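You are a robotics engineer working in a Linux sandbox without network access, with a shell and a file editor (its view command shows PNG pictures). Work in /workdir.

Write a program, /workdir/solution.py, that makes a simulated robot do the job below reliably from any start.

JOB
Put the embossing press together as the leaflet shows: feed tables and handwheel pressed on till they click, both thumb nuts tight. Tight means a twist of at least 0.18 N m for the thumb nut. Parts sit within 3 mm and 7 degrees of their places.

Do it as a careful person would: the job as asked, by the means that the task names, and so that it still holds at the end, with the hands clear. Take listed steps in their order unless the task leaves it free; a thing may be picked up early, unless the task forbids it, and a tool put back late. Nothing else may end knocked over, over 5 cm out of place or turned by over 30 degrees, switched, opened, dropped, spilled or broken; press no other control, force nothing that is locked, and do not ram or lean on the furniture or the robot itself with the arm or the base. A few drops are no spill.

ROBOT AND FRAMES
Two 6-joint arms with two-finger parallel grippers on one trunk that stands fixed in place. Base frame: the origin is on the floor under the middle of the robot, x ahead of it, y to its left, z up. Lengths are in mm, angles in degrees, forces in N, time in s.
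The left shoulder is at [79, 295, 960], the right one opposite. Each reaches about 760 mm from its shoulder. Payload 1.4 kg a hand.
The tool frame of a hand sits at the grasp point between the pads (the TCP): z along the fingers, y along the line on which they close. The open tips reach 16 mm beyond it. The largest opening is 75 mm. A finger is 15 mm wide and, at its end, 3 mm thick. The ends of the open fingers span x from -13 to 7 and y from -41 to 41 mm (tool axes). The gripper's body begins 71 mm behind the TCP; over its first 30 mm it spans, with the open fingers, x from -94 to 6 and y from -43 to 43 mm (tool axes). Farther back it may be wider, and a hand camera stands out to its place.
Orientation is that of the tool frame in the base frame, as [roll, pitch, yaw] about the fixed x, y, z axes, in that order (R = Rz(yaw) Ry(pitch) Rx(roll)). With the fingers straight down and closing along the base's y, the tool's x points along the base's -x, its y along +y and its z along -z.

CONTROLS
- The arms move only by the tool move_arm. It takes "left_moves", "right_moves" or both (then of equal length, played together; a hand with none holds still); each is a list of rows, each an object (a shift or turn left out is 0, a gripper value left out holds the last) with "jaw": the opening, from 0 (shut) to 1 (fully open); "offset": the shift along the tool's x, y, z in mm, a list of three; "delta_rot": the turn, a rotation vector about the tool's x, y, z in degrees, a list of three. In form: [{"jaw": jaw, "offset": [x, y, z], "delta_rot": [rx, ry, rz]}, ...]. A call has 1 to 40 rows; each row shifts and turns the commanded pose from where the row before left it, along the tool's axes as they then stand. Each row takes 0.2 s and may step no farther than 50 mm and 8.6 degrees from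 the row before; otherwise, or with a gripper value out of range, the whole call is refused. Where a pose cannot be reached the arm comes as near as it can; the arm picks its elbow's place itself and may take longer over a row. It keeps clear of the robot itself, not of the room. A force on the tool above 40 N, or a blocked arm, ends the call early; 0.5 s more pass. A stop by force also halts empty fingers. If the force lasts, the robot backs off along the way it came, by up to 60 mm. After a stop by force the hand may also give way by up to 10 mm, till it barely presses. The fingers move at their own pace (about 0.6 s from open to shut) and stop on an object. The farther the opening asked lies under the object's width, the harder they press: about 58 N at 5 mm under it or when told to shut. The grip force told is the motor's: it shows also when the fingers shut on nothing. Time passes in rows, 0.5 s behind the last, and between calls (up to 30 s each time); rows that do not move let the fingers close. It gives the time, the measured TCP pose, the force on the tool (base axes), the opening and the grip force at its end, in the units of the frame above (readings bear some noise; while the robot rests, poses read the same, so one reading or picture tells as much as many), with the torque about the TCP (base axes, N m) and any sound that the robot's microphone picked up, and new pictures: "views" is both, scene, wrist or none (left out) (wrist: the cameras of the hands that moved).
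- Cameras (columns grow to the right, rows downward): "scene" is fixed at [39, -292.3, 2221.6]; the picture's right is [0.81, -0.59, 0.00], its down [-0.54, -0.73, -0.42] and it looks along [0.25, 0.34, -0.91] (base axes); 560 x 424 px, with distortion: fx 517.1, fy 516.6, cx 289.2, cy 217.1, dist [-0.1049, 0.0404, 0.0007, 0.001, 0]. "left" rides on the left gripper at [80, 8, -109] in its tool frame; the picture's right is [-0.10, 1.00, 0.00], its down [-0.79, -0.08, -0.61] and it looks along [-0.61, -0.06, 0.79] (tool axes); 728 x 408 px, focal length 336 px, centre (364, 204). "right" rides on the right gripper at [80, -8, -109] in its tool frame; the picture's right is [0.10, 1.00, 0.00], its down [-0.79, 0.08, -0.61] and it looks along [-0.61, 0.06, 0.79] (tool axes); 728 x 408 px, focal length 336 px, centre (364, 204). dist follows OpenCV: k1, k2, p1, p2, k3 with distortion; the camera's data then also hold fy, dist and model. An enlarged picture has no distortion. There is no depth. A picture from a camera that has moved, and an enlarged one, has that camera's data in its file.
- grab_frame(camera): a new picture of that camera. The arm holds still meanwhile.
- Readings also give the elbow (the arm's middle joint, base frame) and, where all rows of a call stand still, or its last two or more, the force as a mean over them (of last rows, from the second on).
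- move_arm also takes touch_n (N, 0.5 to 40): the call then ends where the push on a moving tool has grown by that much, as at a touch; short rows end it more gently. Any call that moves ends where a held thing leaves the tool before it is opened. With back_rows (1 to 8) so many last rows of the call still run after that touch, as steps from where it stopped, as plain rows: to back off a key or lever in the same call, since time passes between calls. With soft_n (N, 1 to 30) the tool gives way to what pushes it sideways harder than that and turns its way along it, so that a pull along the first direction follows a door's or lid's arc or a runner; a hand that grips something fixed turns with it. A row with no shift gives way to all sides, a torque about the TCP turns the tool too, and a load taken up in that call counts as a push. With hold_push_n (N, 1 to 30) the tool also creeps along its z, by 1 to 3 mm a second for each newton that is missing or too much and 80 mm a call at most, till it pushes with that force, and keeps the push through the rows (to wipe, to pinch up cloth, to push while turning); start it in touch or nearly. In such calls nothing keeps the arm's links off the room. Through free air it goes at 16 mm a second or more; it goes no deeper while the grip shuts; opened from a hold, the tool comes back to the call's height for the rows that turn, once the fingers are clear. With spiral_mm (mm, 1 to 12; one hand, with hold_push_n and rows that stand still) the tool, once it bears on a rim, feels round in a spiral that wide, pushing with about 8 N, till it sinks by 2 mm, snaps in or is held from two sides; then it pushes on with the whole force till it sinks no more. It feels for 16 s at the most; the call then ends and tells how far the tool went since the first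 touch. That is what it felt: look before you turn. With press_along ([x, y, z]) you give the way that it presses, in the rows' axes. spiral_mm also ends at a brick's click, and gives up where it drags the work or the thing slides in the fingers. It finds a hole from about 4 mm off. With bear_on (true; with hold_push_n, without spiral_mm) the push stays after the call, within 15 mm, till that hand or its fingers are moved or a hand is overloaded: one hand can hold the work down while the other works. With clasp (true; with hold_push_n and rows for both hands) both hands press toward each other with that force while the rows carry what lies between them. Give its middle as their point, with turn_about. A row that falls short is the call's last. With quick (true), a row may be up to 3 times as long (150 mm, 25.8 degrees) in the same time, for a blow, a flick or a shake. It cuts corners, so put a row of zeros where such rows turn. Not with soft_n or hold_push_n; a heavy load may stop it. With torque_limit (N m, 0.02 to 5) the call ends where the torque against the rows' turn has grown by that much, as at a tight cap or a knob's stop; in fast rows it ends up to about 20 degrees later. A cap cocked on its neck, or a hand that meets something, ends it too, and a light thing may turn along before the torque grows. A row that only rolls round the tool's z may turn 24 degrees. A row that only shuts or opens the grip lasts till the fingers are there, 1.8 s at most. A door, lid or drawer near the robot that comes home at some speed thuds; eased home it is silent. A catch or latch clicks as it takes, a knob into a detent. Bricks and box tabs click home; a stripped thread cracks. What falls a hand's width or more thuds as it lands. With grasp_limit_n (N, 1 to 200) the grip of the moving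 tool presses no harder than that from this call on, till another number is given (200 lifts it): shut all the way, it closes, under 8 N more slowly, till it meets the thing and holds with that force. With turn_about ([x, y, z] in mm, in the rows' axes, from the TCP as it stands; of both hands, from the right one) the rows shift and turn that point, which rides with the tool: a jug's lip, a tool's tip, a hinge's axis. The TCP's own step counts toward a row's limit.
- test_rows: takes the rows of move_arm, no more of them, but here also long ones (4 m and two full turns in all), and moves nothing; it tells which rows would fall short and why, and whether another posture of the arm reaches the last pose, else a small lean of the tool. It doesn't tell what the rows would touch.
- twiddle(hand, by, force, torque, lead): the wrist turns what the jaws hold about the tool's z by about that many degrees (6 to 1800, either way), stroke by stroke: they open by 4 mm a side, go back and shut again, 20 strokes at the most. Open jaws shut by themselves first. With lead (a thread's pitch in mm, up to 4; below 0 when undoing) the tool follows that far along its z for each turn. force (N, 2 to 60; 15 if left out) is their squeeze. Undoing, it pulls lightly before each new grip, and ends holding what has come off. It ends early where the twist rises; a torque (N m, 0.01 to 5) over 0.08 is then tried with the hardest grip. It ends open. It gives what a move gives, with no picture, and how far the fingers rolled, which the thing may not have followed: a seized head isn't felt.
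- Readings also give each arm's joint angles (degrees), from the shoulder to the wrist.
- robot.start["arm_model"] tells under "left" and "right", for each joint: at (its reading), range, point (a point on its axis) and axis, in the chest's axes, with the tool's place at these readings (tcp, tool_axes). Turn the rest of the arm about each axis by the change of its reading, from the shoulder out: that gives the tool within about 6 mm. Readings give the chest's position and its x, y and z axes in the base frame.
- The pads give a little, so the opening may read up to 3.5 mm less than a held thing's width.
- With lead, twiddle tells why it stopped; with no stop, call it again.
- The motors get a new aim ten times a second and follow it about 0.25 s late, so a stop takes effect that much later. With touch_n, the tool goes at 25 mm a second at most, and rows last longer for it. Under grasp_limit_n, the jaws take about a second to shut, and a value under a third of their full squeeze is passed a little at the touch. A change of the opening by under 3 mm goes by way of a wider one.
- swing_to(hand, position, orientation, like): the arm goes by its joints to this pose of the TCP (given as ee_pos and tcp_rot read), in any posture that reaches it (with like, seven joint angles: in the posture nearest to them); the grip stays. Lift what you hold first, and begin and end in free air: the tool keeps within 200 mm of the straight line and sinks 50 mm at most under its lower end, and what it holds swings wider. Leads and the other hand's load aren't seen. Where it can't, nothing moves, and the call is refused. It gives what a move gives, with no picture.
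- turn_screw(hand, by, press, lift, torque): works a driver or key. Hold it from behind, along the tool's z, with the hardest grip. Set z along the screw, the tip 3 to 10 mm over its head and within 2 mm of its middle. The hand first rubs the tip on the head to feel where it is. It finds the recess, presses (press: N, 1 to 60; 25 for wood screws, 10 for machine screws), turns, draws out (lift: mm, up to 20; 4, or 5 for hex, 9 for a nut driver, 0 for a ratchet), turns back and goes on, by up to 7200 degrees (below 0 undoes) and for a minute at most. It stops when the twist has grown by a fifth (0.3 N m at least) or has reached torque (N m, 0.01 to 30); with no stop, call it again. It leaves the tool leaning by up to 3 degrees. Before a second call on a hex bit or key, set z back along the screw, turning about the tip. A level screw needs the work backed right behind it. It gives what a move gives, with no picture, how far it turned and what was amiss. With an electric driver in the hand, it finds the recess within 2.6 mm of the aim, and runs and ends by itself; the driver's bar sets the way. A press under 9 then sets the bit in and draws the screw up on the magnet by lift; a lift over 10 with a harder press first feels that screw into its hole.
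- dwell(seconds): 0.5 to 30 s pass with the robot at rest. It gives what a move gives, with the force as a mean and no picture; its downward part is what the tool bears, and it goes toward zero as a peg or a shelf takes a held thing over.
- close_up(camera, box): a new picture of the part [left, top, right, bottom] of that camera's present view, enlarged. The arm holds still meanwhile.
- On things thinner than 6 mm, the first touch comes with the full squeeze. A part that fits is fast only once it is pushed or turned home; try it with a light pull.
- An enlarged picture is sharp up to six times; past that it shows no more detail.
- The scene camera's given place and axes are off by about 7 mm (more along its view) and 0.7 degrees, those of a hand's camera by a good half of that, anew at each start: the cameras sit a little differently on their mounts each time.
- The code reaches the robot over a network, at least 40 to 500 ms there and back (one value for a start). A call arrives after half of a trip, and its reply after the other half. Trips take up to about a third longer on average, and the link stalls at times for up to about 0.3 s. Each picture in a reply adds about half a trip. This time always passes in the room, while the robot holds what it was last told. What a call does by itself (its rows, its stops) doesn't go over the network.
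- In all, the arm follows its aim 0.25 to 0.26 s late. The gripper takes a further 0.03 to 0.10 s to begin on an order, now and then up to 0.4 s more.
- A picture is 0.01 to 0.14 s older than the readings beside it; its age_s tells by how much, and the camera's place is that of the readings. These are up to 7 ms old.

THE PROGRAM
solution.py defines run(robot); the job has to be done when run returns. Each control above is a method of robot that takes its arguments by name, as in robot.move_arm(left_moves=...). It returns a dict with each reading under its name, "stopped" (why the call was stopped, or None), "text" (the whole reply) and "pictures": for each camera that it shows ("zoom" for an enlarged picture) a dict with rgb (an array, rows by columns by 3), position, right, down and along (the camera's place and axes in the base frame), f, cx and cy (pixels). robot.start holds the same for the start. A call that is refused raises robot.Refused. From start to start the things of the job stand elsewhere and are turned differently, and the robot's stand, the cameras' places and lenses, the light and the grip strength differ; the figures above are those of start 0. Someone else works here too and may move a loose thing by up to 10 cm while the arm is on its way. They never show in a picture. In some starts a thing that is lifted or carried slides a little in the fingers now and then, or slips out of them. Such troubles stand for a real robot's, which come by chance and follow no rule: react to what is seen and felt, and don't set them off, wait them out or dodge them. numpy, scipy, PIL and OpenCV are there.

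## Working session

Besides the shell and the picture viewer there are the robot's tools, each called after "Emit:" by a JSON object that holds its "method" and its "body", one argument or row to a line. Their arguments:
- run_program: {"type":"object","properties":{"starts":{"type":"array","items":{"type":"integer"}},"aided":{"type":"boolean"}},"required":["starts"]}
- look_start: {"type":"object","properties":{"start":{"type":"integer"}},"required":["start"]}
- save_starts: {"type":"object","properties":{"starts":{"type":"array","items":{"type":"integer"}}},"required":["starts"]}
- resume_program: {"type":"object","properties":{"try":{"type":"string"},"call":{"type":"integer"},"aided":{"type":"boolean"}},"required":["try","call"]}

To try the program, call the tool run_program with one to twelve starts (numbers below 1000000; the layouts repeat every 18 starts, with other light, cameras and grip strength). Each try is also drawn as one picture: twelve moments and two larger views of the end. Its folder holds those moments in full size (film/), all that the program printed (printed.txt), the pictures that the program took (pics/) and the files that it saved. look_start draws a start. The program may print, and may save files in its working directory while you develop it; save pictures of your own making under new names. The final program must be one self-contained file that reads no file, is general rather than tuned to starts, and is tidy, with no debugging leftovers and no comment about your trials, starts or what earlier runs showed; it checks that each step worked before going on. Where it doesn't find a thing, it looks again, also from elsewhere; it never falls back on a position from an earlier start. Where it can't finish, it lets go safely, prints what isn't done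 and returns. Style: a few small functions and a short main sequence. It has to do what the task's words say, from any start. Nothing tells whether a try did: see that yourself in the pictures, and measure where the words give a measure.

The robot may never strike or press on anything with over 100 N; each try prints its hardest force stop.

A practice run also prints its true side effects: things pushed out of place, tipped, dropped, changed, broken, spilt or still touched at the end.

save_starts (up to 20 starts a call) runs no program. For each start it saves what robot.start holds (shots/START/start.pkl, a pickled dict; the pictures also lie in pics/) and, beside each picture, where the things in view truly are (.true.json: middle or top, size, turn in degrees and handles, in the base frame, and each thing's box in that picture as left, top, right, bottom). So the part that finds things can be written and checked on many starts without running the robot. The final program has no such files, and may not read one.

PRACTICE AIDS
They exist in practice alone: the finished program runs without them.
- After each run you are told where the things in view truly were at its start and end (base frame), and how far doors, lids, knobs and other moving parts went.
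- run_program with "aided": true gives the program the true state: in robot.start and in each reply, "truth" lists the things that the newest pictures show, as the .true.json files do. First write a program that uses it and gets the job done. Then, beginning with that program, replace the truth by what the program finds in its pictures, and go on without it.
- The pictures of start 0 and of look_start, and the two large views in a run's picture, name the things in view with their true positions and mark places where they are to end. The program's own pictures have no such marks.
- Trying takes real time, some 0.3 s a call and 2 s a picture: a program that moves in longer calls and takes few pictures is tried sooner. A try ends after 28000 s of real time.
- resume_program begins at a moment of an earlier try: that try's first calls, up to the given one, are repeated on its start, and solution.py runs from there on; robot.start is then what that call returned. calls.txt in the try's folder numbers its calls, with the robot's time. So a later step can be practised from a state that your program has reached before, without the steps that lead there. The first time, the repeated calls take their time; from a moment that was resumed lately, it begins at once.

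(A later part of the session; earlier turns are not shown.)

```bash
cd /workdir; ls src dev | head -100; wc -l src/*; cat src/10_geometry.py src/20_vision.py
```

```text
dev:
a.png
all_left0.png
all_left1.png
all_right0.png
all_right1.png
all_scene0.png
all_scene1.png
an1.npy
an1.py
an2.py
an3.py
an4.py
an5.py
b.png
b1.py
b2.py
b3.pkl
b3.py
b4.py
b5.py
b6.py
b7.py
b8.py
b9.py
base.py
build.sh
cal.py
cal2.py
cal3.py
cal4.py
cal5.py
cal6.py
cal7.py
dbg.py
dry.py
e1.py
e2.py
e3.py
e4.py
e5.py
e6.py
ed.py
ex.py
frame.pkl
ld.py
lib.py
m.py
n1.py
n2.py
ov.py
p1.py
p2.py
p3.py
p4.py
p5.py
p6.py
p7.py
p8.py
plot.py
sc.py
smoke.py
src_016
src_018
src_019
src_022
src_023
src_024
src_old
sum.sh
t.py
t1.py
t10.py
t2.py
t3.py
t4.py
t4a.txt
t4b.txt
t4n.py
t5.py
t6.py
t7.py
t8.py
t9.py
truth.py
u1.py
u2.py
u3.py
u4.py
u5.py
u6.py
u7.py
v1.py
v2.py
v3.py
v4.py
v5.py
v6.py
v7.py
v8.py
  224 src/10_geometry.py
  136 src/20_vision.py
  222 src/30_search.py
  251 src/40_hand.py
  163 src/50_plan.py
  195 src/60_scene.py
  262 src/70_handling.py
  333 src/80_fitting.py
  126 src/90_main.py
 1912 total
"""Puts the embossing press together.

Every part is a union of convex solids. The solids serve twice: their edges are
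fitted to the hand cameras' pictures, and they keep planned hand poses clear.
Poses are 4x4 matrices in the base frame, in mm; angles are in degrees.
"""
from contextlib import suppress
from dataclasses import dataclass
from functools import lru_cache
from itertools import islice, product
from typing import Callable

import cv2
import numpy as np
from scipy.optimize import least_squares
from scipy.spatial import ConvexHull
from scipy.spatial.transform import Rotation


# ---------------------------------------------------------------- poses and solids

def pose(p=(0, 0, 0), R=np.eye(3)):
    T = np.eye(4)
    T[:3, :3], T[:3, 3] = R, p
    return T


def shift(x=0, y=0, z=0):
    return pose((x, y, z))


def spin(vector):
    """The rotation by a vector in radians, as a pose."""
    return pose(R=cv2.Rodrigues(np.asarray(vector, float))[0])


def turn(axis, degrees):
    return spin(np.eye(3)["xyz".index(axis)] * np.radians(degrees))


def inv(T):
    return pose(-T[:3, :3].T @ T[:3, 3], T[:3, :3].T)


def apply(T, points):
    return np.asarray(points, float) @ T[:3, :3].T + T[:3, 3]


def gap(A, B):
    """The shift and the turn (radians) that lead from pose B to pose A, in base axes."""
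    return np.r_[A[:3, 3] - B[:3, 3], Rotation.from_matrix(A[:3, :3] @ B[:3, :3].T).as_rotvec()]


def nudge(T, step):
    return pose(T[:3, 3] + step[:3], spin(step[3:])[:3, :3] @ T[:3, :3])


def moved(T, by):
    return pose(by) @ T


def unit(v):
    return v / (np.linalg.norm(v, axis=-1, keepdims=True) + 1e-12)


def heading(T):
    return np.degrees(np.arctan2(T[1, 0], T[0, 0]))


def apart(A, B):
    """The distance and the angle between two poses."""
    way = gap(A, B)
    return np.linalg.norm(way[:3]), np.degrees(np.linalg.norm(way[3:]))


def box(x0, x1, y0, y1, z0, z1):
    return np.array(list(product((x0, x1), (y0, y1), (z0, z1))), float)


def ring(radius, z, x=0, y=0, sides=28):
    a = np.arange(sides) * 2 * np.pi / sides
    return np.c_[x + radius * np.cos(a), y + radius * np.sin(a), np.full(sides, float(z))]


def rod(radius, z0, z1, x=0, y=0, sides=28):
    return np.vstack([ring(radius, z, x, y, sides) for z in (z0, z1)])


def along_x(points):
    return points[:, [2, 0, 1]]


def prism(x0, x1, outline):
    return np.array([(x, y, z) for x in (x0, x1) for y, z in outline], float)


def paired(solids):
    return solids + [s * [-1, -1, 1] for s in solids]


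class Shape:
    """Convex solids and lines drawn on them, with sample points along all their edges."""

    def __init__(self, solids, lines=(), spacing=1.5):
        self.solids, self.lines, self.planes, edges = solids, lines, [], []
        self.corners = np.vstack([*solids, *(points for points, _ in lines)])
        self.middle, self.half = (self.corners.min(0) + self.corners.max(0)) / 2, np.ptp(self.corners, axis=0) / 2
        self.radius = np.linalg.norm(self.half)
        for corners in solids:
            hull = ConvexHull(corners)
            normals = hull.equations[:, :3]
            self.planes.append(np.unique(hull.equations.round(5) + 0.0, axis=0))
            edges += [(*corners[np.delete(hull.simplices[f], k)], normals[f], normals[g])
                      for (f, k), g in np.ndenumerate(hull.neighbors)
                      if g > f and normals[f] @ normals[g] < 0.9999]
        edges += [(points[i - 1], points[i], normal, normal) for points, normal in lines
                  for i in range(len(points) == 2, len(points))]
        samples = [(a + (b - a) * (k + 0.5) / n, unit(b - a), left, right) for a, b, left, right in edges
                   for n in [max(1, round(np.linalg.norm(b - a) / spacing))] for k in range(n)]
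        P, D, A, B = np.array(samples, float).transpose(1, 0, 2)
        cos = (A * B).sum(1, keepdims=True)
        over_a = self.depth(P + 0.05 * A - 0.15 * unit(B - cos * A)) > 0
        over_b = self.depth(P + 0.05 * B - 0.15 * unit(A - cos * B)) > 0
        beyond = self.depth(P + 0.1 * (A + B)) > 0
        real = ~(over_a | over_b | beyond) | ((over_a != over_b) & beyond)
        self.points, self.runs, self.faces = P[real], D[real], (A[real], B[real])
        self.round = ((cos > 0.86) & (cos < 0.9999))[real, 0]

    def depth(self, points):
        """How deep the points lie inside; below zero outside."""
        inside = [-(points @ q[:, :3].T + q[:, 3]).max(-1) for q in self.planes]
        return np.max(inside + [np.full(points.shape[:-1], -1e3)], axis=0)

    def hides(self, eye, points, grown=-0.12):
        hidden = np.zeros(len(points), bool)
        for q in self.planes:
            rate = (points - eye) @ q[:, :3].T + 1e-12
            t = (grown - q[:, :3] @ eye - q[:, 3]) / rate
            hidden |= np.where(rate < 0, t, 0).max(1) < np.where(rate > 0, t, 1).min(1).clip(max=1)
        return hidden

    def edges_from(self, eye, outline_only=False):
        """The indices of the edge samples that show from a point."""
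        a, b = (((eye - self.points) * normal).sum(1) > 0 for normal in self.faces)
        facing = np.flatnonzero(np.where(self.round | outline_only, a != b, a | b))
        return facing[~self.hides(eye, self.points[facing])]


def joined(pieces):
    """One shape from several (shape, pose)."""
    return Shape([apply(T, corners) for shape, T in pieces for corners in shape.solids],
                 [(apply(T, points), T[:3, :3] @ normal) for shape, T in pieces for points, normal in shape.lines], spacing=2)


def clearance(shape, T, obstacles, enough=12):
    """The smallest distance from a shape to any of the (shape, pose) obstacles, up to `enough`."""
    for other, U in obstacles:
        if np.linalg.norm(apply(T, shape.middle) - apply(U, other.middle)) < shape.radius + other.radius + enough:
            for a, b, relative in ((shape, other, inv(U) @ T), (other, shape, inv(T) @ U)):
                points = apply(relative, a.points)
                points = points[(np.abs(points - b.middle) < b.half + max(enough, 0)).all(1)]
                enough = min(enough, -b.depth(points).max(initial=-enough))
    return enough


# ---------------------------------------------------------------- the kit and the gripper
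# The frame's origin is under the middle of its base; x runs along the rollers, z up.

def frame_shape():
    half = [box(44.1, 56, -21.5, 21.5, 12, 25.2),
            np.vstack([rod(3, 77.2, 94, 50, 13.5, 16), ring(1.6, 96, 50, 13.5, 16)])]
    for s in (1, -1):
        half += [prism(44.1, 56, [(s * 5.5, 25.2), (s * 21.5, 25.2), (s * 21.5, 77.2), (s * 7.5, 77.2), (s * 5.5, 75.2)]),
                 prism(44.1, 56, [(s * 21.5, 12), (s * 30, 12), (s * 21.5, 34)]),
                 box(s * 29.7, s * 32.5, 13.6, 60.6, 12, 16.5),
                 box(-29.7, 29.7, 37.1 + s * 20.7, 37.1 + s * 23.5, 12, 16.5)]
    return Shape([box(-62, 62, -66, 66, 0.7, 12)] + paired(half), spacing=2)


ROLLER = [along_x(rod(14.25, -36.1, 36.1)), along_x(rod(8, -43, 43))]
STUB = [along_x(rod(7.9, 63, 66)), along_x(np.vstack([rod(4, 66, 76.4), ring(2.8, 77.9)]))]
SHAPES = {
    "frame": frame_shape(),
    "table": Shape([box(-29, 29, -20, 20, -15.2, 15.2)]),
    "steel": Shape(ROLLER + [along_x(rod(5, -62, 63))] + STUB),
    "stub": Shape(STUB),
    "brass": Shape(ROLLER + [along_x(rod(5, -62, 62))]),
    "block": Shape([box(-6.9, 6.9, -4.6, 4.6, -9.15, 9.15)] + paired([box(6.9, 10.4, -9.65, 9.65, -5.5, 5.5)]), spacing=1),
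    "bridge": Shape([box(-64, 64, -21.9, 21.9, 0, 7.9)] + paired([box(45.5, 54.5, -4.3, 4.3, -11.6, 0)]),
                    [(ring(3.5, 7.9, 50 * s, 13.5 * s, 16), (0, 0, 1)) for s in (1, -1)]),
    "nut": Shape([apply(turn("z", 15), rod(14.1, -5.85, 5.85, sides=12)), rod(6.9, -10, -5.85)],
                 [(ring(3.4, 5.85, sides=12), (0, 0, 1)), (ring(3.4, -10, sides=12), (0, 0, -1))], spacing=1),
    "wheel": Shape([along_x(apply(turn("z", 11.25), np.vstack([rod(23.85, -8.6, 6.6, sides=16), ring(23.5, 8.6, sides=16)])))],
                   [(along_x(ring(4.3, -8.6)), (-1, 0, 0)), (along_x(ring(9, 9.3)), (1, 0, 0))]),
    "board": Shape([box(-110, 110, -285, 285, -6, 0)], spacing=5),
    "bench": Shape([box(-900, 900, -900, 900, -200, -6)], spacing=900),
    "berth": Shape([box(-68, 68, -72, 72, 0, 46), box(-68, 68, -28, 28, 46, 102), box(68, 84, -12, 12, 18, 42)],
                   spacing=5),      # the press with room to spare
    "rest": Shape([rod(38, 0, 14, sides=12)], spacing=6),
    "leaflet": Shape([np.array([(24, 309, -6), (-133, 699, -6), *((x, y, z) for x, y in ((203, 381), (46, 771)) for z in (-6, 260))])],
                     spacing=15),
    "trunk": Shape([box(0, 166, -700, 700, 785, 864), rod(72, 860, 1100, 60, 300, 12), rod(72, 860, 1100, 60, -300, 12)], spacing=15),
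}

TRUNK = SHAPES["trunk"], np.eye(4)

FINGER_LINES = [[(7, 1.95, 13), (7.4, 5.15, -6)], [(7.4, 5.9, -12), (7.4, 16, -36)],
                [(-15.7, 0.6, 9), (-37.6, 0.6, -25)], [(6, 0.6, 15), (6, 2.6, 15)]]
FINGERTIPS = box(-4, 7.3, -14, 14, 15, 16)
FINGER_SECTIONS = [(15, -4, 2.5), (-9, -26, 5.7), (-35, -62, 15.5), (-46, -94, 20.5), (-60, -94, 21)]  # z, back, thickness


def on_both_fingers(points, opening):
    return [(np.array(points, float) + [0, opening / 2, 0]) * [1, s, 1] for s in (1, -1)]


@lru_cache(None)
def gripper_shape(*openings, whole=False):
    """The room that the fingers take at these openings, and their body; the whole hand also has the camera and the wrist."""
    sections = [list(product((7.3, back), (0, thick), (z,))) for z, back, thick in FINGER_SECTIONS]
    fingers = [np.vstack(places) for a, b in zip(sections, sections[1:])
               for places in zip(*(on_both_fingers(a + b, opening) for opening in openings))]
    rest = [box(0, 104, -24, 24, -135, -100), box(-82, -6, -38, 38, -240, -100)] if whole else []
    return Shape(fingers + [box(-94, 0, -43, 43, -100, -54)] + rest, spacing=4)


# ---------------------------------------------------------------- fitting shapes to pictures

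class View:
    """A hand camera's picture. `eye` is the camera's pose; `screens` are (shape, pose) that hide things."""

    def __init__(self, picture, eye, screens=()):
        self.rgb, self.f, self.eye, self.screens = picture["rgb"], picture["f"], eye, list(screens)
        self.centre = np.array([picture["cx"], picture["cy"]]) - 0.5
        self.size = np.array(self.rgb.shape[1::-1])
        self.image = np.log(cv2.GaussianBlur(self.rgb.astype(np.float32), (0, 0), 0.7) + 25)
        self.cache = {}

    def pixels(self, points):
        local = apply(inv(self.eye), points)
        return self.f * local[..., :2] / np.maximum(local[..., 2:], 1) + self.centre

    def ray(self, pixel):
        return unit(self.eye[:3, :3] @ np.r_[(pixel - self.centre) / self.f, 1])

    def shows(self, points, screens=()):
        u = self.pixels(points)
        free = (u > 3).all(1) & (u < self.size - 4).all(1)
        for shape, T in [*self.screens, *screens]:
            if free.any():
                free[free] = ~shape.hides(apply(inv(T), self.eye[:3, 3]), apply(inv(T), points[free]), 0.5)
        return free

    def edges(self, shape, T, screens=(), outline_only=False):
        """The visible edge samples: their indices, pixels and normals in the picture."""
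        k = shape.edges_from(apply(inv(T), self.eye[:3, 3]), outline_only)
        k = k[self.shows(apply(T, shape.points[k]), screens)]
        u = self.pixels(apply(T, shape.points[k]))
        run = unit(self.pixels(apply(T, shape.points[k] + 0.1 * shape.runs[k])) - u)
        return k, u, run[:, ::-1] * [-1, 1]

    def steps(self, u, normals, reach):
        """Where the colour steps along each normal, and by how much."""
        r = np.arange(-reach - 2, reach + 3)
        profile = 0
        for aside in (-1.5, 0, 1.5):
            grid = ((u + aside * normals[:, ::-1] * [1, -1])[:, None] + r[:, None] * normals[:, None]).astype(np.float32)
            profile = profile + cv2.remap(self.image, grid, None, cv2.INTER_LINEAR, borderMode=cv2.BORDER_REPLICATE) / 3
        slope = np.linalg.norm(profile[:, 2:] - profile[:, :-2], axis=2)
        a, b, c = slope[:, :-2], slope[:, 1:-1], slope[:, 2:]
        peak = (b > a) & (b >= c)
        return r[2:-2] + peak * 0.5 * (a - c) / np.minimum(a - 2 * b + c, -1e-9), peak * b


PAD = 160   # pixels round the edge maps


@dataclass
class Fit:
    T: np.ndarray
    score: float = 0.0
    weight: np.ndarray = None   # how firmly the picture fixes the pose
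    count: int = 0              # of the edge samples in view


def best(fits):
    return max(fits, key=lambda found: found.score)


def direction(normals, bins):
    return np.round(np.arctan2(normals[:, 1], normals[:, 0]) / np.pi * bins).astype(int) % bins


def fit(view, shape, T, doubt=(20, 20, 20, 10, 10, 10), axes=np.eye(3), screens=(), ranges=(6, 3.5, 2, 1.2),
        contrast=0.12, outline_only=False, expected=None):
    """Pull a shape's edges onto the picture's. `doubt` is the spread of the expected pose along and about `axes`."""
    expected = T if expected is None else expected
    both = np.kron(np.eye(2), axes)
    prior = both @ np.diag(12 / np.r_[doubt[:3], np.radians(doubt[3:])] ** 2) @ both.T
    R, eye = view.eye[:3, :3], view.eye[:3, 3]
    for spread in ranges:
        k, start, normals = view.edges(shape, T, screens, outline_only)
        if len(k) < 12:
            return Fit(T)
        at, strength = view.steps(start, normals, int(2.5 * spread) + 1)
        strength = strength ** 2 / (strength ** 2 + contrast ** 2)
        for _ in range(5):
            points = apply(T, shape.points[k])
            off = at - ((view.pixels(points) - start) * normals).sum(1)[:, None]
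            pull = strength * np.exp(-0.5 * (off / spread) ** 2)
            chosen = np.arange(len(k)), pull.argmax(1)
            local = (points - eye) @ R
            rate = (np.c_[normals, -(normals * local[:, :2]).sum(1) / local[:, 2]] * view.f / local[:, 2:]) @ R.T
            J = np.c_[rate, np.cross(points - T[:3, 3], rate)]
            weighted = J.T * pull[chosen] / spread ** 2
            T = nudge(T, np.linalg.solve(weighted @ J + prior, weighted @ off[chosen] + prior @ gap(expected, T)))
    return Fit(T, pull[chosen].mean(), weighted @ J, len(k))


def edge_maps(view, bins=8):
    """For each direction of a normal, how much of an edge lies near each pixel."""
    if "edges" not in view.cache:
        gx, gy = (cv2.Sobel(view.image, -1, k, 1 - k) / 4 for k in (1, 0))
        maps = []
        for a in np.arange(bins) * np.pi / bins:
            across, along = (np.linalg.norm(gx * np.cos(b) + gy * np.sin(b), axis=2) for b in (a, a + np.pi / 2))
            m = np.maximum(across - 1.5 * along, 0).astype(np.float32) ** 2
            maps.append(cv2.GaussianBlur(cv2.dilate(m / (m + 0.15 ** 2), np.ones((3, 3))), (0, 0), 1.5))
        view.cache["edges"] = np.pad(maps, ((0, 0), (PAD, PAD), (PAD, PAD)))
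    return view.cache["edges"]


def slide(view, shape, T, reach, screens=()):
    """Shift a shape across the picture, by up to `reach` mm, to where its edges match best."""
    eye, centre = view.eye[:3, 3], apply(T, shape.middle)
    maps, reach = edge_maps(view), min(int(reach * view.f / np.linalg.norm(centre - eye)), PAD)
    _, u, normals = view.edges(shape, T, screens)
    every = len(u) // 250 + 1
    votes = np.zeros((2 * reach + 1,) * 2, np.float32)
    for (x, y), b in zip(u[::every].round().astype(int) + PAD, direction(normals[::every], len(maps))):
        votes += maps[b, y - reach:y + reach + 1, x - reach:x + reach + 1]
    y, x = np.unravel_index(votes.argmax(), votes.shape)
    swing = spin(np.cross(unit(centre - eye), view.ray(view.pixels(centre) + [x - reach, y - reach])))
    return Fit(pose(eye) @ swing @ pose(-eye) @ T, votes.max() / max(len(u[::every]), 12))


def refit(view, shape, T):
    """Fit a shape again from nearer, farther and tipped, lest it has caught on the wrong edges."""
    ray, right = unit(T[:3, 3] - view.eye[:3, 3]), view.eye[:3, 0]
    starts = [nudge(T, np.r_[ray * depth, right * np.radians(tip)]) for depth, tip in product((0, -12, 12), (0, -4, 4))]
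    return best(fit(view, shape, slide(view, shape, start, 10).T, (12, 12, 12, 5, 5, 5)) for start in starts)


def locate(view, shape, T, reach, screens=(), doubt=None):
    """Find a shape that lies within `reach` mm of its expected pose; far searches also try it rolled and nearer or farther."""
    doubt = doubt or ((6, 6, 6, 2.5, 2.5, 3) if reach > 8 else (6, 6, 6, 1.2, 1.2, 2))
    ray = unit(apply(T, shape.middle) - view.eye[:3, 3])
    tries = product((0, -5, 5), (0, -4, 4)) if reach > 8 else [(0, 0)]
    slid = [slide(view, shape, nudge(T, np.r_[ray * depth, ray * np.radians(roll)]), reach, screens) for depth, roll in tries]
    return best(fit(view, shape, start.T, doubt, screens=screens) for start in sorted(slid, key=lambda found: -found.score)[:3])
```

```bash
cd /workdir; cat src/30_search.py src/40_hand.py
```

```text
# ---------------------------------------------------------------- searching pictures

BOARD_HEIGHT = 766
LEVEL = np.eye(4)
SURE = 0.45     # the score from which a fit near the expected pose counts
CELL = 2.5      # mm, of the map of the table
MAP = np.stack(np.meshgrid(np.arange(150, 750, CELL), np.arange(-550, 550, CELL), BOARD_HEIGHT, indexing="ij"), -1)[:, :, 0]


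def silhouette(view, things):
    """The pixels that these (shape, pose) cover."""
    mask = np.zeros(view.rgb.shape[:2], np.uint8)
    for shape, T in things:
        for corners in shape.solids:
            cv2.fillConvexPoly(mask, cv2.convexHull(view.pixels(apply(T, corners)).clip(-9999, 9999).astype(np.int32)), 1)
    return mask


def from_above(view, known=()):
    """The picture's colours on the map, and where on the map neither the hand nor a known thing is in the way."""
    free, u = cv2.erode(1 - silhouette(view, [*view.screens, *known]), np.ones((7, 7))), view.pixels(MAP).astype(np.float32)
    return cv2.remap(view.image, u, None, cv2.INTER_LINEAR), cv2.remap(free, u, None, cv2.INTER_NEAREST) > 0


def blur(mask, mm):
    return cv2.GaussianBlur(mask.astype(np.float32), (0, 0), mm / CELL)


def peak(heat):
    return MAP[np.unravel_index(heat.argmax(), heat.shape)]


def on_board(points, board, margin=0):
    return (np.abs(apply(inv(board), points)[..., :2]) < SHAPES["board"].half[:2] + margin).all(-1)


def spot_board(view):
    """The dark rectangle on the bright table."""
    colours, free = from_above(view)
    if free.mean() < 0.1:
        return Fit(np.eye(4))
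    light = colours.mean(2) - np.percentile(colours.mean(2)[free], 90)
    grey = free & (np.ptp(colours - np.median(colours[free], axis=0), axis=2) < 0.22)
    dark = (grey & (light < -0.4) & (light > -1.3)) * 1.0 - (grey & (light > -0.3))
    fits = []
    for yaw in (-8, 0, 8):
        T = pose(MAP.mean((0, 1))) @ turn("z", yaw)
        pattern = 2.0 * on_board(MAP, T) - on_board(MAP, T, 40)
        heat = cv2.filter2D(dark, -1, pattern, borderType=cv2.BORDER_CONSTANT)
        fits.append(fit_board(view, pose(peak(heat)) @ turn("z", yaw)))
    found = best(fits)
    return best([found] + [fit_board(view, found.T @ shift(y=y)) for y in (-45, 45)])


def fit_board(view, T):
    return fit(view, SHAPES["board"], T, (40, 40, 30, 5, 5, 5), ranges=(20, 14, 9, 6, 4, 2.5, 1.5), contrast=0.5, outline_only=True)


def board_colour(view, board):
    colours, free = from_above(view)
    bare = free & on_board(MAP, board, -8)
    return np.median(colours[bare] if bare.any() else view.image.reshape(-1, 3), axis=0)


def tinted(tint, colours, light):
    """Which colours have a tint. They count from the board's colour, and their light from that of the surroundings."""
    red, green, blue = np.moveaxis(colours, -1, 0)
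    grey = np.ptp(colours, axis=-1) < 0.25
    return {"teal": np.minimum(green, blue) - red > 0.21,
            "purple": (red - green > 0.1) & (blue - green > 0.12),
            "yellow": (red - blue > 0.45) & (green - blue > 0.25),
            "black": grey & (light < -0.3),
            "pale": grey & (light > 0.2)}[tint]


def blobs(view, name, board, known, count):
    """The places near the board where most of a kind's colour lies together."""
    look, (colours, free) = LOOKS[name], from_above(view, known)
    inside, light = on_board(MAP, board), colours.mean(2) * free
    for area in (inside & free, ~inside & free):
        light[area] -= np.median(light[area]) if area.any() else 0
    light -= (cv2.medianBlur((128 + 80 * light).clip(0, 255).astype(np.uint8), 41) - 128.0) / 80
    if look.tint == "pale":     # on the white table, shaded faces show it
        light = np.where(inside | (light < -0.7), light, 1.7 * abs(light))
    near = on_board(MAP, board, 190) & (np.linalg.norm(MAP - view.eye[:3, 3], axis=2) < 400 + 3 * look.size)
    mask = tinted(look.tint, colours - board_colour(view, board), light) & free & near
    mask = cv2.morphologyEx(mask.astype(np.uint8), cv2.MORPH_OPEN, np.ones((3, 3) if look.size > 30 else (2, 2)))
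    heat = (blur(mask, look.size / 3) - blur(mask, look.size)) * (0.6 + 0.4 * blur(on_board(MAP, board, 70), 30))
    for _ in range(count):
        if heat.max() < 0.1:
            return
        place, eye = peak(heat), view.eye[:3, 3]
        heat[np.linalg.norm(MAP - place, axis=2) < max(look.size, 30)] = 0
        yield place + (eye - place) * look.middle / (eye - place)[2]


def lying(shape, R, floor):
    """The pose of a shape that is turned so and touches the floor, over the origin."""
    return shift(z=floor - apply(R, shape.corners)[:, 2].min()) @ R


def floor_gap(shape, T, board):
    """How far a shape hangs over the board or the table; below zero it is sunk in."""
    corners = apply(T, shape.corners)
    return (corners[:, 2] - board[2, 3] + 6 * ~on_board(corners, board)).min()


def raised_along_sight(view, T, by):
    sight = T[:3, 3] - view.eye[:3, 3]
    return moved(T, sight * by / sight[2])


def merit(view, shape, found, screens):
    """A fit's score, weighed by how clearly the colour steps across its outline, all round and where it is weakest."""
    _, u, normals = view.edges(shape, found.T, screens, outline_only=True)
    if len(u) < 12:
        return 0

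    def step(image, pixels):
        sides = cv2.remap(image, np.float32([u + pixels * normals, u - pixels * normals]), None, cv2.INTER_NEAREST,
                          borderMode=cv2.BORDER_REPLICATE)
        return np.linalg.norm((1.0 * sides[0] - sides[1]).reshape(len(u), -1), axis=1)

    width = max(2.5, view.f / 260)
    outer = step(silhouette(view, [(shape, found.T)]), width) > 0
    contrast = np.minimum(step(view.image, width), step(view.image, 0.6 * width))[outer] ** 2
    support, bins = contrast / (contrast + 0.2 ** 2), direction(normals[outer], 4)
    parts = [support[bins == b].mean() for b in set(bins) if np.mean(bins == b) > 0.12]
    return found.score * (support.mean() + min(parts)) / 2 if parts else 0


def recognise(view, name, shape, place, board, known):
    """The best fit of a shape near a place, of all the ways in which it can lie."""
    eye, look, slid = view.eye[:3, 3], LOOKS[name], []
    floor = board[2, 3] - (0 if on_board(place, board, 15) else 6)
    for rest, period in look.rests:
        for yaw in np.arange(0, period, 10 if shape.radius > 60 else 15):
            T = lying(shape, turn("z", yaw) @ rest, floor)
            middle = apply(T, shape.middle)
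            T = moved(T, place + (eye - place) * (middle - place)[2] / (eye - place)[2] - middle)
            slid.append(slide(view, shape, T, look.size / 2, known))
    fits = [fit(view, shape, start.T, (12, 12, 12, 9, 9, 9), screens=known, ranges=(9, 6, 3.5, 2, 1.2))
            for start in sorted(slid, key=lambda found: -found.score)[:12]]
    return max(fits, key=lambda found: merit(view, shape, found, known))


def in_sight(view, shape, found):
    """The share of a fitted shape's edges that nothing hides."""
    return found.count / len(shape.edges_from(apply(inv(found.T), view.eye[:3, 3])))


def belief(view, name, found, known, grey):
    """From 1 up, a fit is as clear as a good one of its kind, mostly in sight and filled with its kind's colour."""
    shape, look = SHAPES[name], LOOKS[name]
    colours = view.image[silhouette(view, [(shape, found.T)]) > silhouette(view, view.screens)] - grey
    if not found.count or not len(colours):
        return 0
    seen, share = in_sight(view, shape, found), tinted(look.tint, colours, colours.mean(1)).mean()
    return merit(view, shape, found, known) / look.clear * min(1, seen / 0.9) * min(1, share / look.share)


def lettering(view, frame):
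    """Evidence that the maker's name is on the side of the frame that the leaflet shows in front."""
    evidence, spots = 0, np.array(list(product(np.arange(-55, 55, 0.7), [66], (5, 6, 7, 8))))
    for side in (-1, 1):
        face = apply(frame, spots * [1, side, 1])
        facing, shown = unit(view.eye[:3, 3] - face.mean(0)) @ frame[:3, 1] * side, view.shows(face)
        if facing > 0.2 and shown.mean() > 0.8:
            red, green, _ = cv2.remap(view.image, view.pixels(face[shown]).astype(np.float32)[None], None, cv2.INTER_LINEAR)[0].T
            teal, out = green - red, abs(spots[shown, 0])
            lettered = np.mean(teal[out < 24] < 0.55 * np.median(teal[out > 33])) > 0.12
            evidence += facing * (-side if lettered else side)
    return evidence


def cap_outward(view, wheel):
    """The wheel's pose with its cap on the side that the picture shows it on, and whether that is plain to see."""
    facing = unit(view.eye[:3, 3] - wheel[:3, 3]) @ wheel[:3, 0]
    face = apply(wheel, along_x(np.vstack([ring(r, 9 * np.sign(facing), sides=4 * r) for r in range(1, 19)])))
    red, green, blue = cv2.remap(view.image, view.pixels(face).astype(np.float32)[None], None, cv2.INTER_LINEAR)[0].T
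    purple, middle = red + blue - 2 * green, np.linalg.norm(face - face.mean(0), axis=1) < 12.5
    plain = np.mean(abs(purple[middle] - np.median(purple[~middle])) > 0.5 * np.median(purple[~middle]))
    return wheel @ turn("z", 180 * ((plain > 0.3) != (facing > 0))), abs(facing) * view.shows(face).mean() > 0.3


def stub_outward(view, roller):
    """The steel roller's pose with its stub at the end that the picture shows it on, and whether that is plain to see."""
    stub, ends, evidence = SHAPES["stub"], [roller, roller @ turn("z", 180)], []
    for T in ends:
        barrel = [(SHAPES["brass"], T)]
        found = fit(view, stub, T, (1.5, 1, 1, 1, 1, 1), T[:3, :3], barrel, (3.5, 2, 1.2))
        evidence.append(merit(view, stub, found, barrel) * in_sight(view, stub, found))
    return ends[np.argmax(evidence)], np.ptp(evidence) > 0.09


@dataclass
class Look:
    """How a kind of thing looks when it lies about."""
    tint: str
    size: float
    middle: float           # the height of its middle over the board
    clear: float = 0.5      # the merit of a good fit
    share: float = 0.8      # of its pixels that have the tint
    rests: tuple = ()       # the ways it can lie, each with the turn after which it looks the same
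    sure: float = SURE
    ends: Callable = None   # tells which way round it lies


LOOKS = {
    "frame": Look("teal", 110, 25, rests=[(LEVEL, 180)]),
    "bridge": Look("teal", 60, 15, 0.55, 0.7, [(LEVEL, 180)]),
    "wheel": Look("purple", 45, 24, 0.5, 0.9, [(LEVEL, 360)], ends=cap_outward),
    "nut": Look("purple", 28, 9, 0.42, 0.85, [(LEVEL, 30), (turn("x", 31), 360)]),
    "brass": Look("yellow", 45, 14, 0.4, 0.5, [(LEVEL, 180)]),
    "steel": Look("pale", 50, 14, 0.36, 0.35, [(LEVEL, 360)], sure=0.33, ends=stub_outward),
    "table": Look("pale", 50, 15, 0.48, 0.65, [(LEVEL, 180), (turn("x", 10), 360), (turn("y", 9), 360)]),
    "block": Look("black", 24, 9, 0.42, 0.45, [(LEVEL, 180), (turn("x", 30), 360), (turn("y", 40), 360), (turn("y", 90), 180),
                                               (turn("x", 90), 180)]),
    "rest": Look("yellow", 45, 10),
}


# ---------------------------------------------------------------- the arms

UP = np.array([0, 0, 1.0])
DOWN = turn("y", 180)
LIMITS = np.array([(-140, 140), (-88, 118), (38, 175), (-88, 88), (-88, 88), (-118, 118)])  # a straighter elbow is unsteady
STRETCHED = np.where(LIMITS == 38, 28, LIMITS)      # where nothing else reaches
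FRICTION = np.array([0.27, 0.85, 0.4, 0.45, 0.45, 0.42])   # degrees by which a moving joint trails its aim
STIFFNESS = np.array([80, 80, 80, 10, 10, 10]) * 1000      # N mm a radian
TRAVEL_HEIGHT = BOARD_HEIGHT + 150


class Trouble(Exception):
    """Something went wrong that a fresh try may mend."""


class Misfit(Trouble):
    """A part has to be taken out of the press again."""


class Lost(Trouble):
    """A part has to be looked for again."""

    def __init__(self, part, reason):
        super().__init__(reason)
        self.part = part


def tool_pose(q, shoulder):
    """Forward kinematics. Joints: swivel, shoulder, elbow, wrist pitch, wrist tilt, roll."""
    return (pose(shoulder) @ turn("z", q[0]) @ shift(20) @ turn("y", q[1]) @ shift(z=264) @ turn("y", q[2])
            @ shift(-60, 0, 245) @ turn("y", q[3]) @ shift(z=74) @ turn("x", q[4]) @ turn("z", q[5]) @ shift(44, 0, 166.7))


def joints(T, shoulder):
    """Inverse kinematics for one pose or an array of them."""
    x, z = T[..., :3, 0], T[..., :3, 2]
    wrist = T[..., :3, 3] - 44 * x - 166.7 * z - shoulder
    swivel = np.arctan2(wrist[..., 1], wrist[..., 0])
    c, s = np.cos(swivel), np.sin(swivel)
    tilt = np.arcsin(np.clip(z[..., 0] * s - z[..., 1] * c, -1, 1))
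    pitch = np.arctan2(z[..., 0] * c + z[..., 1] * s, z[..., 2]) % (2 * np.pi)
    out = np.hypot(wrist[..., 0], wrist[..., 1]) - 20 - 74 * np.sin(pitch)
    up = wrist[..., 2] - 74 * np.cos(pitch)
    forearm = np.hypot(60, 245)
    bend = np.arccos(np.clip((out ** 2 + up ** 2 - 264 ** 2 - forearm ** 2) / (2 * 264 * forearm), -1, 1))
    lift = np.arctan2(out, up) - np.arctan2(forearm * np.sin(bend), 264 + forearm * np.cos(bend))
    elbow = bend + np.arctan2(60, 245)
    ahead = np.stack([c * np.cos(pitch), s * np.cos(pitch), -np.sin(pitch)], -1)
    roll = np.arctan2((np.cross(ahead, x) * z).sum(-1), (ahead * x).sum(-1))
    return np.degrees(np.stack([swivel, lift, elbow, pitch - lift - elbow, tilt, roll], -1))


def between(A, B, step, swing):
    """Poses on the straight way from A to B, at most `step` mm and `swing` degrees apart."""
    way = gap(B, A)
    count = int(max(np.linalg.norm(way[:3]) / step, np.degrees(np.linalg.norm(way[3:])) / swing) - 1e-6) + 1
    return [nudge(A, way * (k + 1) / count) for k in range(count)]


class Hand:
    """One arm. `read` and `aim` are the poses that its motors report and were told; `pose` is where it truly is."""

    def __init__(self, robot, side):
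        self.robot, self.side, self.sign = robot, side, 1 if side == "left" else -1
        self.shoulder = np.array([60, 300 * self.sign, 960.0])
        self.bias, self.trim = np.zeros(6), np.zeros(6)     # by joint: of the readings, and of the commands
        self.held, self.parked = None, False
        self.heard, self.clicks = "", 0     # the sounds since it last took a part, and all the clicks that have held
        self.note(robot.start)
        self.aim = self.read
        self.mount_camera(robot.start["pictures"][side])

    def note(self, reply):
        position, rotation, self.torque, self.width, self.squeeze = (
            reply[f"{self.side}_{key}"] for key in ("ee_pos", "tcp_rot", "torque", "grip_width", "grasp_force"))
        self.read = pose(position, Rotation.from_euler("xyz", rotation, degrees=True).as_matrix())
        return self.listen(reply)

    def listen(self, reply):
        sounds = "".join(line for line in reply["text"].splitlines() if line.startswith("heard"))
        self.heard += sounds
        self.clicks += sounds.count("snap") - sounds.count("pop")
        return reply

    def mount_camera(self, picture):
        """Find how the camera sits from where it sees the fingers."""
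        axes = Rotation.from_matrix(np.c_[picture["right"], picture["down"], picture["along"]]).as_matrix()
        nominal = inv(self.read) @ pose(picture["position"], axes)
        lines = [(line, (1, 0, 0)) for points in FINGER_LINES for line in on_both_fingers(points, self.width)]
        view, fingers = View(picture, nominal), Shape([], lines, spacing=0.7)
        found = best(fit(view, fingers, shift(x, y), (4, 4, 4, 0.03, 0.03, 0.03), ranges=(8, 5, 3, 2, 1.2))
                     for x, y in product((-4, 0, 4), repeat=2))
        self.mount = inv(found.T) @ nominal
        self.focal, self.half = picture["f"], np.array([picture["cx"], picture["cy"]])

    @property
    def q(self):
        return joints(self.read, self.shoulder)

    @property
    def pose(self):
        return tool_pose(self.q + self.bias, self.shoulder)

    def solve(self, T):
        """The joint readings at which the tool truly has a pose."""
        return joints(T, self.shoulder) - self.bias

    def reading_for(self, T):
        return tool_pose(self.solve(T), self.shoulder)

    def margin(self, T, limits=LIMITS):
        """How many degrees the joints have to spare at a pose; below zero it is out of reach."""
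        q = self.solve(T)
        return np.minimum(q - limits[:, 0], limits[:, 1] - q).min(-1)

    def meets_trunk(self, T):
        return clearance(gripper_shape(75, whole=True), self.reading_for(T), [TRUNK], 3) < 3

    def leant(self, T, degrees):
        """The pose with its fingers leant away from the shoulder."""
        return nudge(T, np.r_[0, 0, 0, unit(np.cross(T[:3, 3] - self.shoulder, UP)) * np.radians(degrees)])

    def raised(self, T, height=TRAVEL_HEIGHT):
        """The pose over T at a height, leant as far as the wrist needs."""
        options = np.array([self.leant(moved(T, UP * max(0, height - T[2, 3])), lean) for lean in range(0, 60, 3)])
        return options[self.margin(options).clip(max=3).argmax()]

    def column(self, T):
        """The way up from a pose to the height of travel."""
        return [self.raised(T, height) for height in np.arange(TRAVEL_HEIGHT, T[2, 3] + 8, -16)[::-1]]

    def viewpoint(self, target, yaw, distance):
        """A high pose from which the camera sees the target past the fingers."""
        options = []
        for lean, aside, scale in product(range(-10, 60, 10), (0, 20, -20, 45, -45), (1, 0.85, 1.15)):
            R = pose(R=self.leant(pose(target) @ turn("z", yaw + aside) @ DOWN, lean)[:3, :3])
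            T = moved(R, target - apply(R @ self.mount, unit(np.array([0, -0.2, 1])) * distance * scale))
            if T[2, 3] >= TRAVEL_HEIGHT and self.margin(T) > 4:
                options.append(((lean / 25) ** 2 + (aside / 20) ** 2 + abs(scale - 1) / 0.15, T))
        return next((T for _, T in sorted(options, key=lambda option: option[0]) if not self.meets_trunk(T)), None)

    @property
    def empty(self):
        return not self.held or self.width < min(KINDS[self.held.kind].widths.values()) - 6

    @property
    def clicked(self):
        return self.heard.rfind("snap") > self.heard.rfind("pop")

    def check(self, reply):
        if reply["stopped"] or (self.held and self.empty):
            raise Trouble(f"the {self.side} arm: {reply['stopped'] or 'the part has slipped out'}")

    def follow(self, aims=(), opening=None, rest=0, **options):
        """Command the tool through these aims."""
        aims = [*aims, *[aims[-1] if aims else self.aim] * rest]
        while aims:
            aims = [T for A, B in zip([self.aim, *aims], aims) for T in between(A, B, 45, 8.4)]
            chunk, aims = aims[:40], aims[40:]
            steps = [gap(inv(A) @ B, np.eye(4)) for A, B in zip([self.aim, *chunk], chunk)]
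            rows = [{"offset": s[:3].round(3).tolist(), "delta_rot": np.degrees(s[3:]).round(4).tolist()} for s in steps]
            if opening is not None:
                rows[0]["jaw"] = float(np.clip(opening / 75, 0, 1))
            reply = self.note(self.robot.move_arm(**{f"{self.side}_moves": rows}, **options))
            self.aim = self.read if reply["stopped"] or "out of reach" in reply["text"] else chunk[-1]
            self.check(reply)

    def jaws(self, opening, force=200):
        self.follow(opening=opening, rest=3, grasp_limit_n=force)

    def give(self, q, force=(0, 0, 0), torque=(0, 0, 0)):
        """How far the soft joints must be led for the tool to bear its load and push with a force (N) and a torque (N mm)."""
        T = tool_pose(q, self.shoulder)
        weight = UP * (KINDS[self.held.kind].weight if self.held else 0)
        lever = T[:3, :3] @ self.held.grip[:3, 3] if self.held else np.zeros(3)
        rates = np.array([gap(tool_pose(q + 0.01 * e, self.shoulder), T) for e in np.eye(6)]) / np.radians(0.01)
        return np.degrees(rates @ np.r_[weight + force, np.cross(lever, weight) + torque] / STIFFNESS)

    def glide(self, goals, step=3, swing=3, push=(0, 0, 0), **options):
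        """Move through true poses, each joint led by its friction, its load and a push."""
        path = self.solve(np.array([T for A, B in zip([self.pose, *goals], goals) for T in between(A, B, step, swing)]))
        lead = joints(self.aim, self.shoulder) - self.q - self.trim - self.give(self.q)
        strained, lead = lead - lead.clip(-FRICTION, FRICTION), lead.clip(-FRICTION, FRICTION)
        aims = []
        for k, change in enumerate(np.diff([self.q, *path], axis=0)):
            lead, share = (lead + 4 * change).clip(-FRICTION, FRICTION), min(1, (k + 1) / 2)
            effort = self.give(path[k], share * np.array(push)) + (1 - share) * strained
            aims.append(tool_pose(path[k] + self.trim + lead + effort, self.shoulder))
        self.follow(aims, **options)

    def land(self, T, tries=1, way=UP, up=7, side=3, tolerance=0.5):
        """Come to a pose exactly: always from the same side, and again with what was missed added."""
        top = moved(T, way * up + side * unit(np.cross(UP, T[:3, 3] - self.shoulder)))
        for _ in range(tries):
            far = apart(top, self.pose)[0] > 14
            self.glide(between(self.pose, top, 15 if far else 5, 5) + between(top, T, 2.5, 2), 16, 6)
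            miss = gap(T, self.pose)
            if np.linalg.norm(miss[:3]) > 14:
                raise Trouble(f"the {self.side} hand is held up")
            self.trim += 0.5 * (self.solve(T) - self.q)
            along = miss[:3] @ way
            if np.abs(miss[:3] - way * along).max() < tolerance and abs(along) < 2 and apart(T, self.pose)[1] < 1:
                return

    def rise(self):
        if self.pose[2, 3] < TRAVEL_HEIGHT - 15:
            self.glide(self.column(self.pose), 17, 8)

    def travel(self, T, opening=None):
        """Go by the joints to a high pose. The last, absolute command makes the aim certain again."""
        self.rise()
        a, b, self.parked = self.q + self.bias, joints(T, self.shoulder), False
        path = [self.raised(tool_pose(q, self.shoulder)) for q in np.linspace(a, b, int((abs(a - b) / [4, 4, 4, 6, 6, 7.5]).max()) + 2)[1:]]
        self.follow([self.reading_for(P) for P in path], opening)
        aim, self.trim = self.reading_for(T), np.zeros(6)
        with suppress(self.robot.Refused):
            reply = self.note(self.robot.swing_to(hand=self.side, position=aim[:3, 3].tolist(),
                                                  orientation=Rotation.from_matrix(aim[:3, :3]).as_euler("xyz", True).tolist()))
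            self.aim = self.read if reply["stopped"] else aim
            self.check(reply)

    def descend(self, T, opening=None, **landing):
        """Travel to over a pose, unless the hand is there already, and come down to it."""
        column = self.column(T)[::-1] or [T]
        distance, degrees = apart(T, self.pose)
        if opening or distance > 30 or degrees > 8:
            self.travel(column[0], opening)
            if column[2:]:
                self.glide(column[1:-1], 17, 8)
        self.land(T, **landing)

    def park(self):
        if not self.parked:
            self.travel(shift(230, 440 * self.sign, 980) @ turn("z", 30 * self.sign) @ DOWN)
            self.parked = True

    def look(self, points=None, border=25):
        """A picture, enlarged around these points if any are given."""
        eye = self.pose @ self.mount
        if points is None:
            picture = self.listen(self.robot.grab_frame(camera=self.side))["pictures"][self.side]
        else:
            local = apply(inv(eye), points)
            u = np.clip(self.focal * local[:, :2] / np.maximum(local[:, 2:], 1), -self.half, self.half)
            reach = self.half * np.clip(((np.ptp(u, axis=0) / 2 + border) / self.half).max(), 0.2, 0.98)
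            centre = self.half + np.clip((u.min(0) + u.max(0)) / 2, reach - self.half, self.half - reach)
            area = np.r_[centre - reach, centre + reach].round().astype(int).tolist()
            picture = self.listen(self.robot.close_up(camera=self.side, box=area))["pictures"]["zoom"]
        return View(picture, eye, [(gripper_shape(round(self.width)), self.pose)])
```

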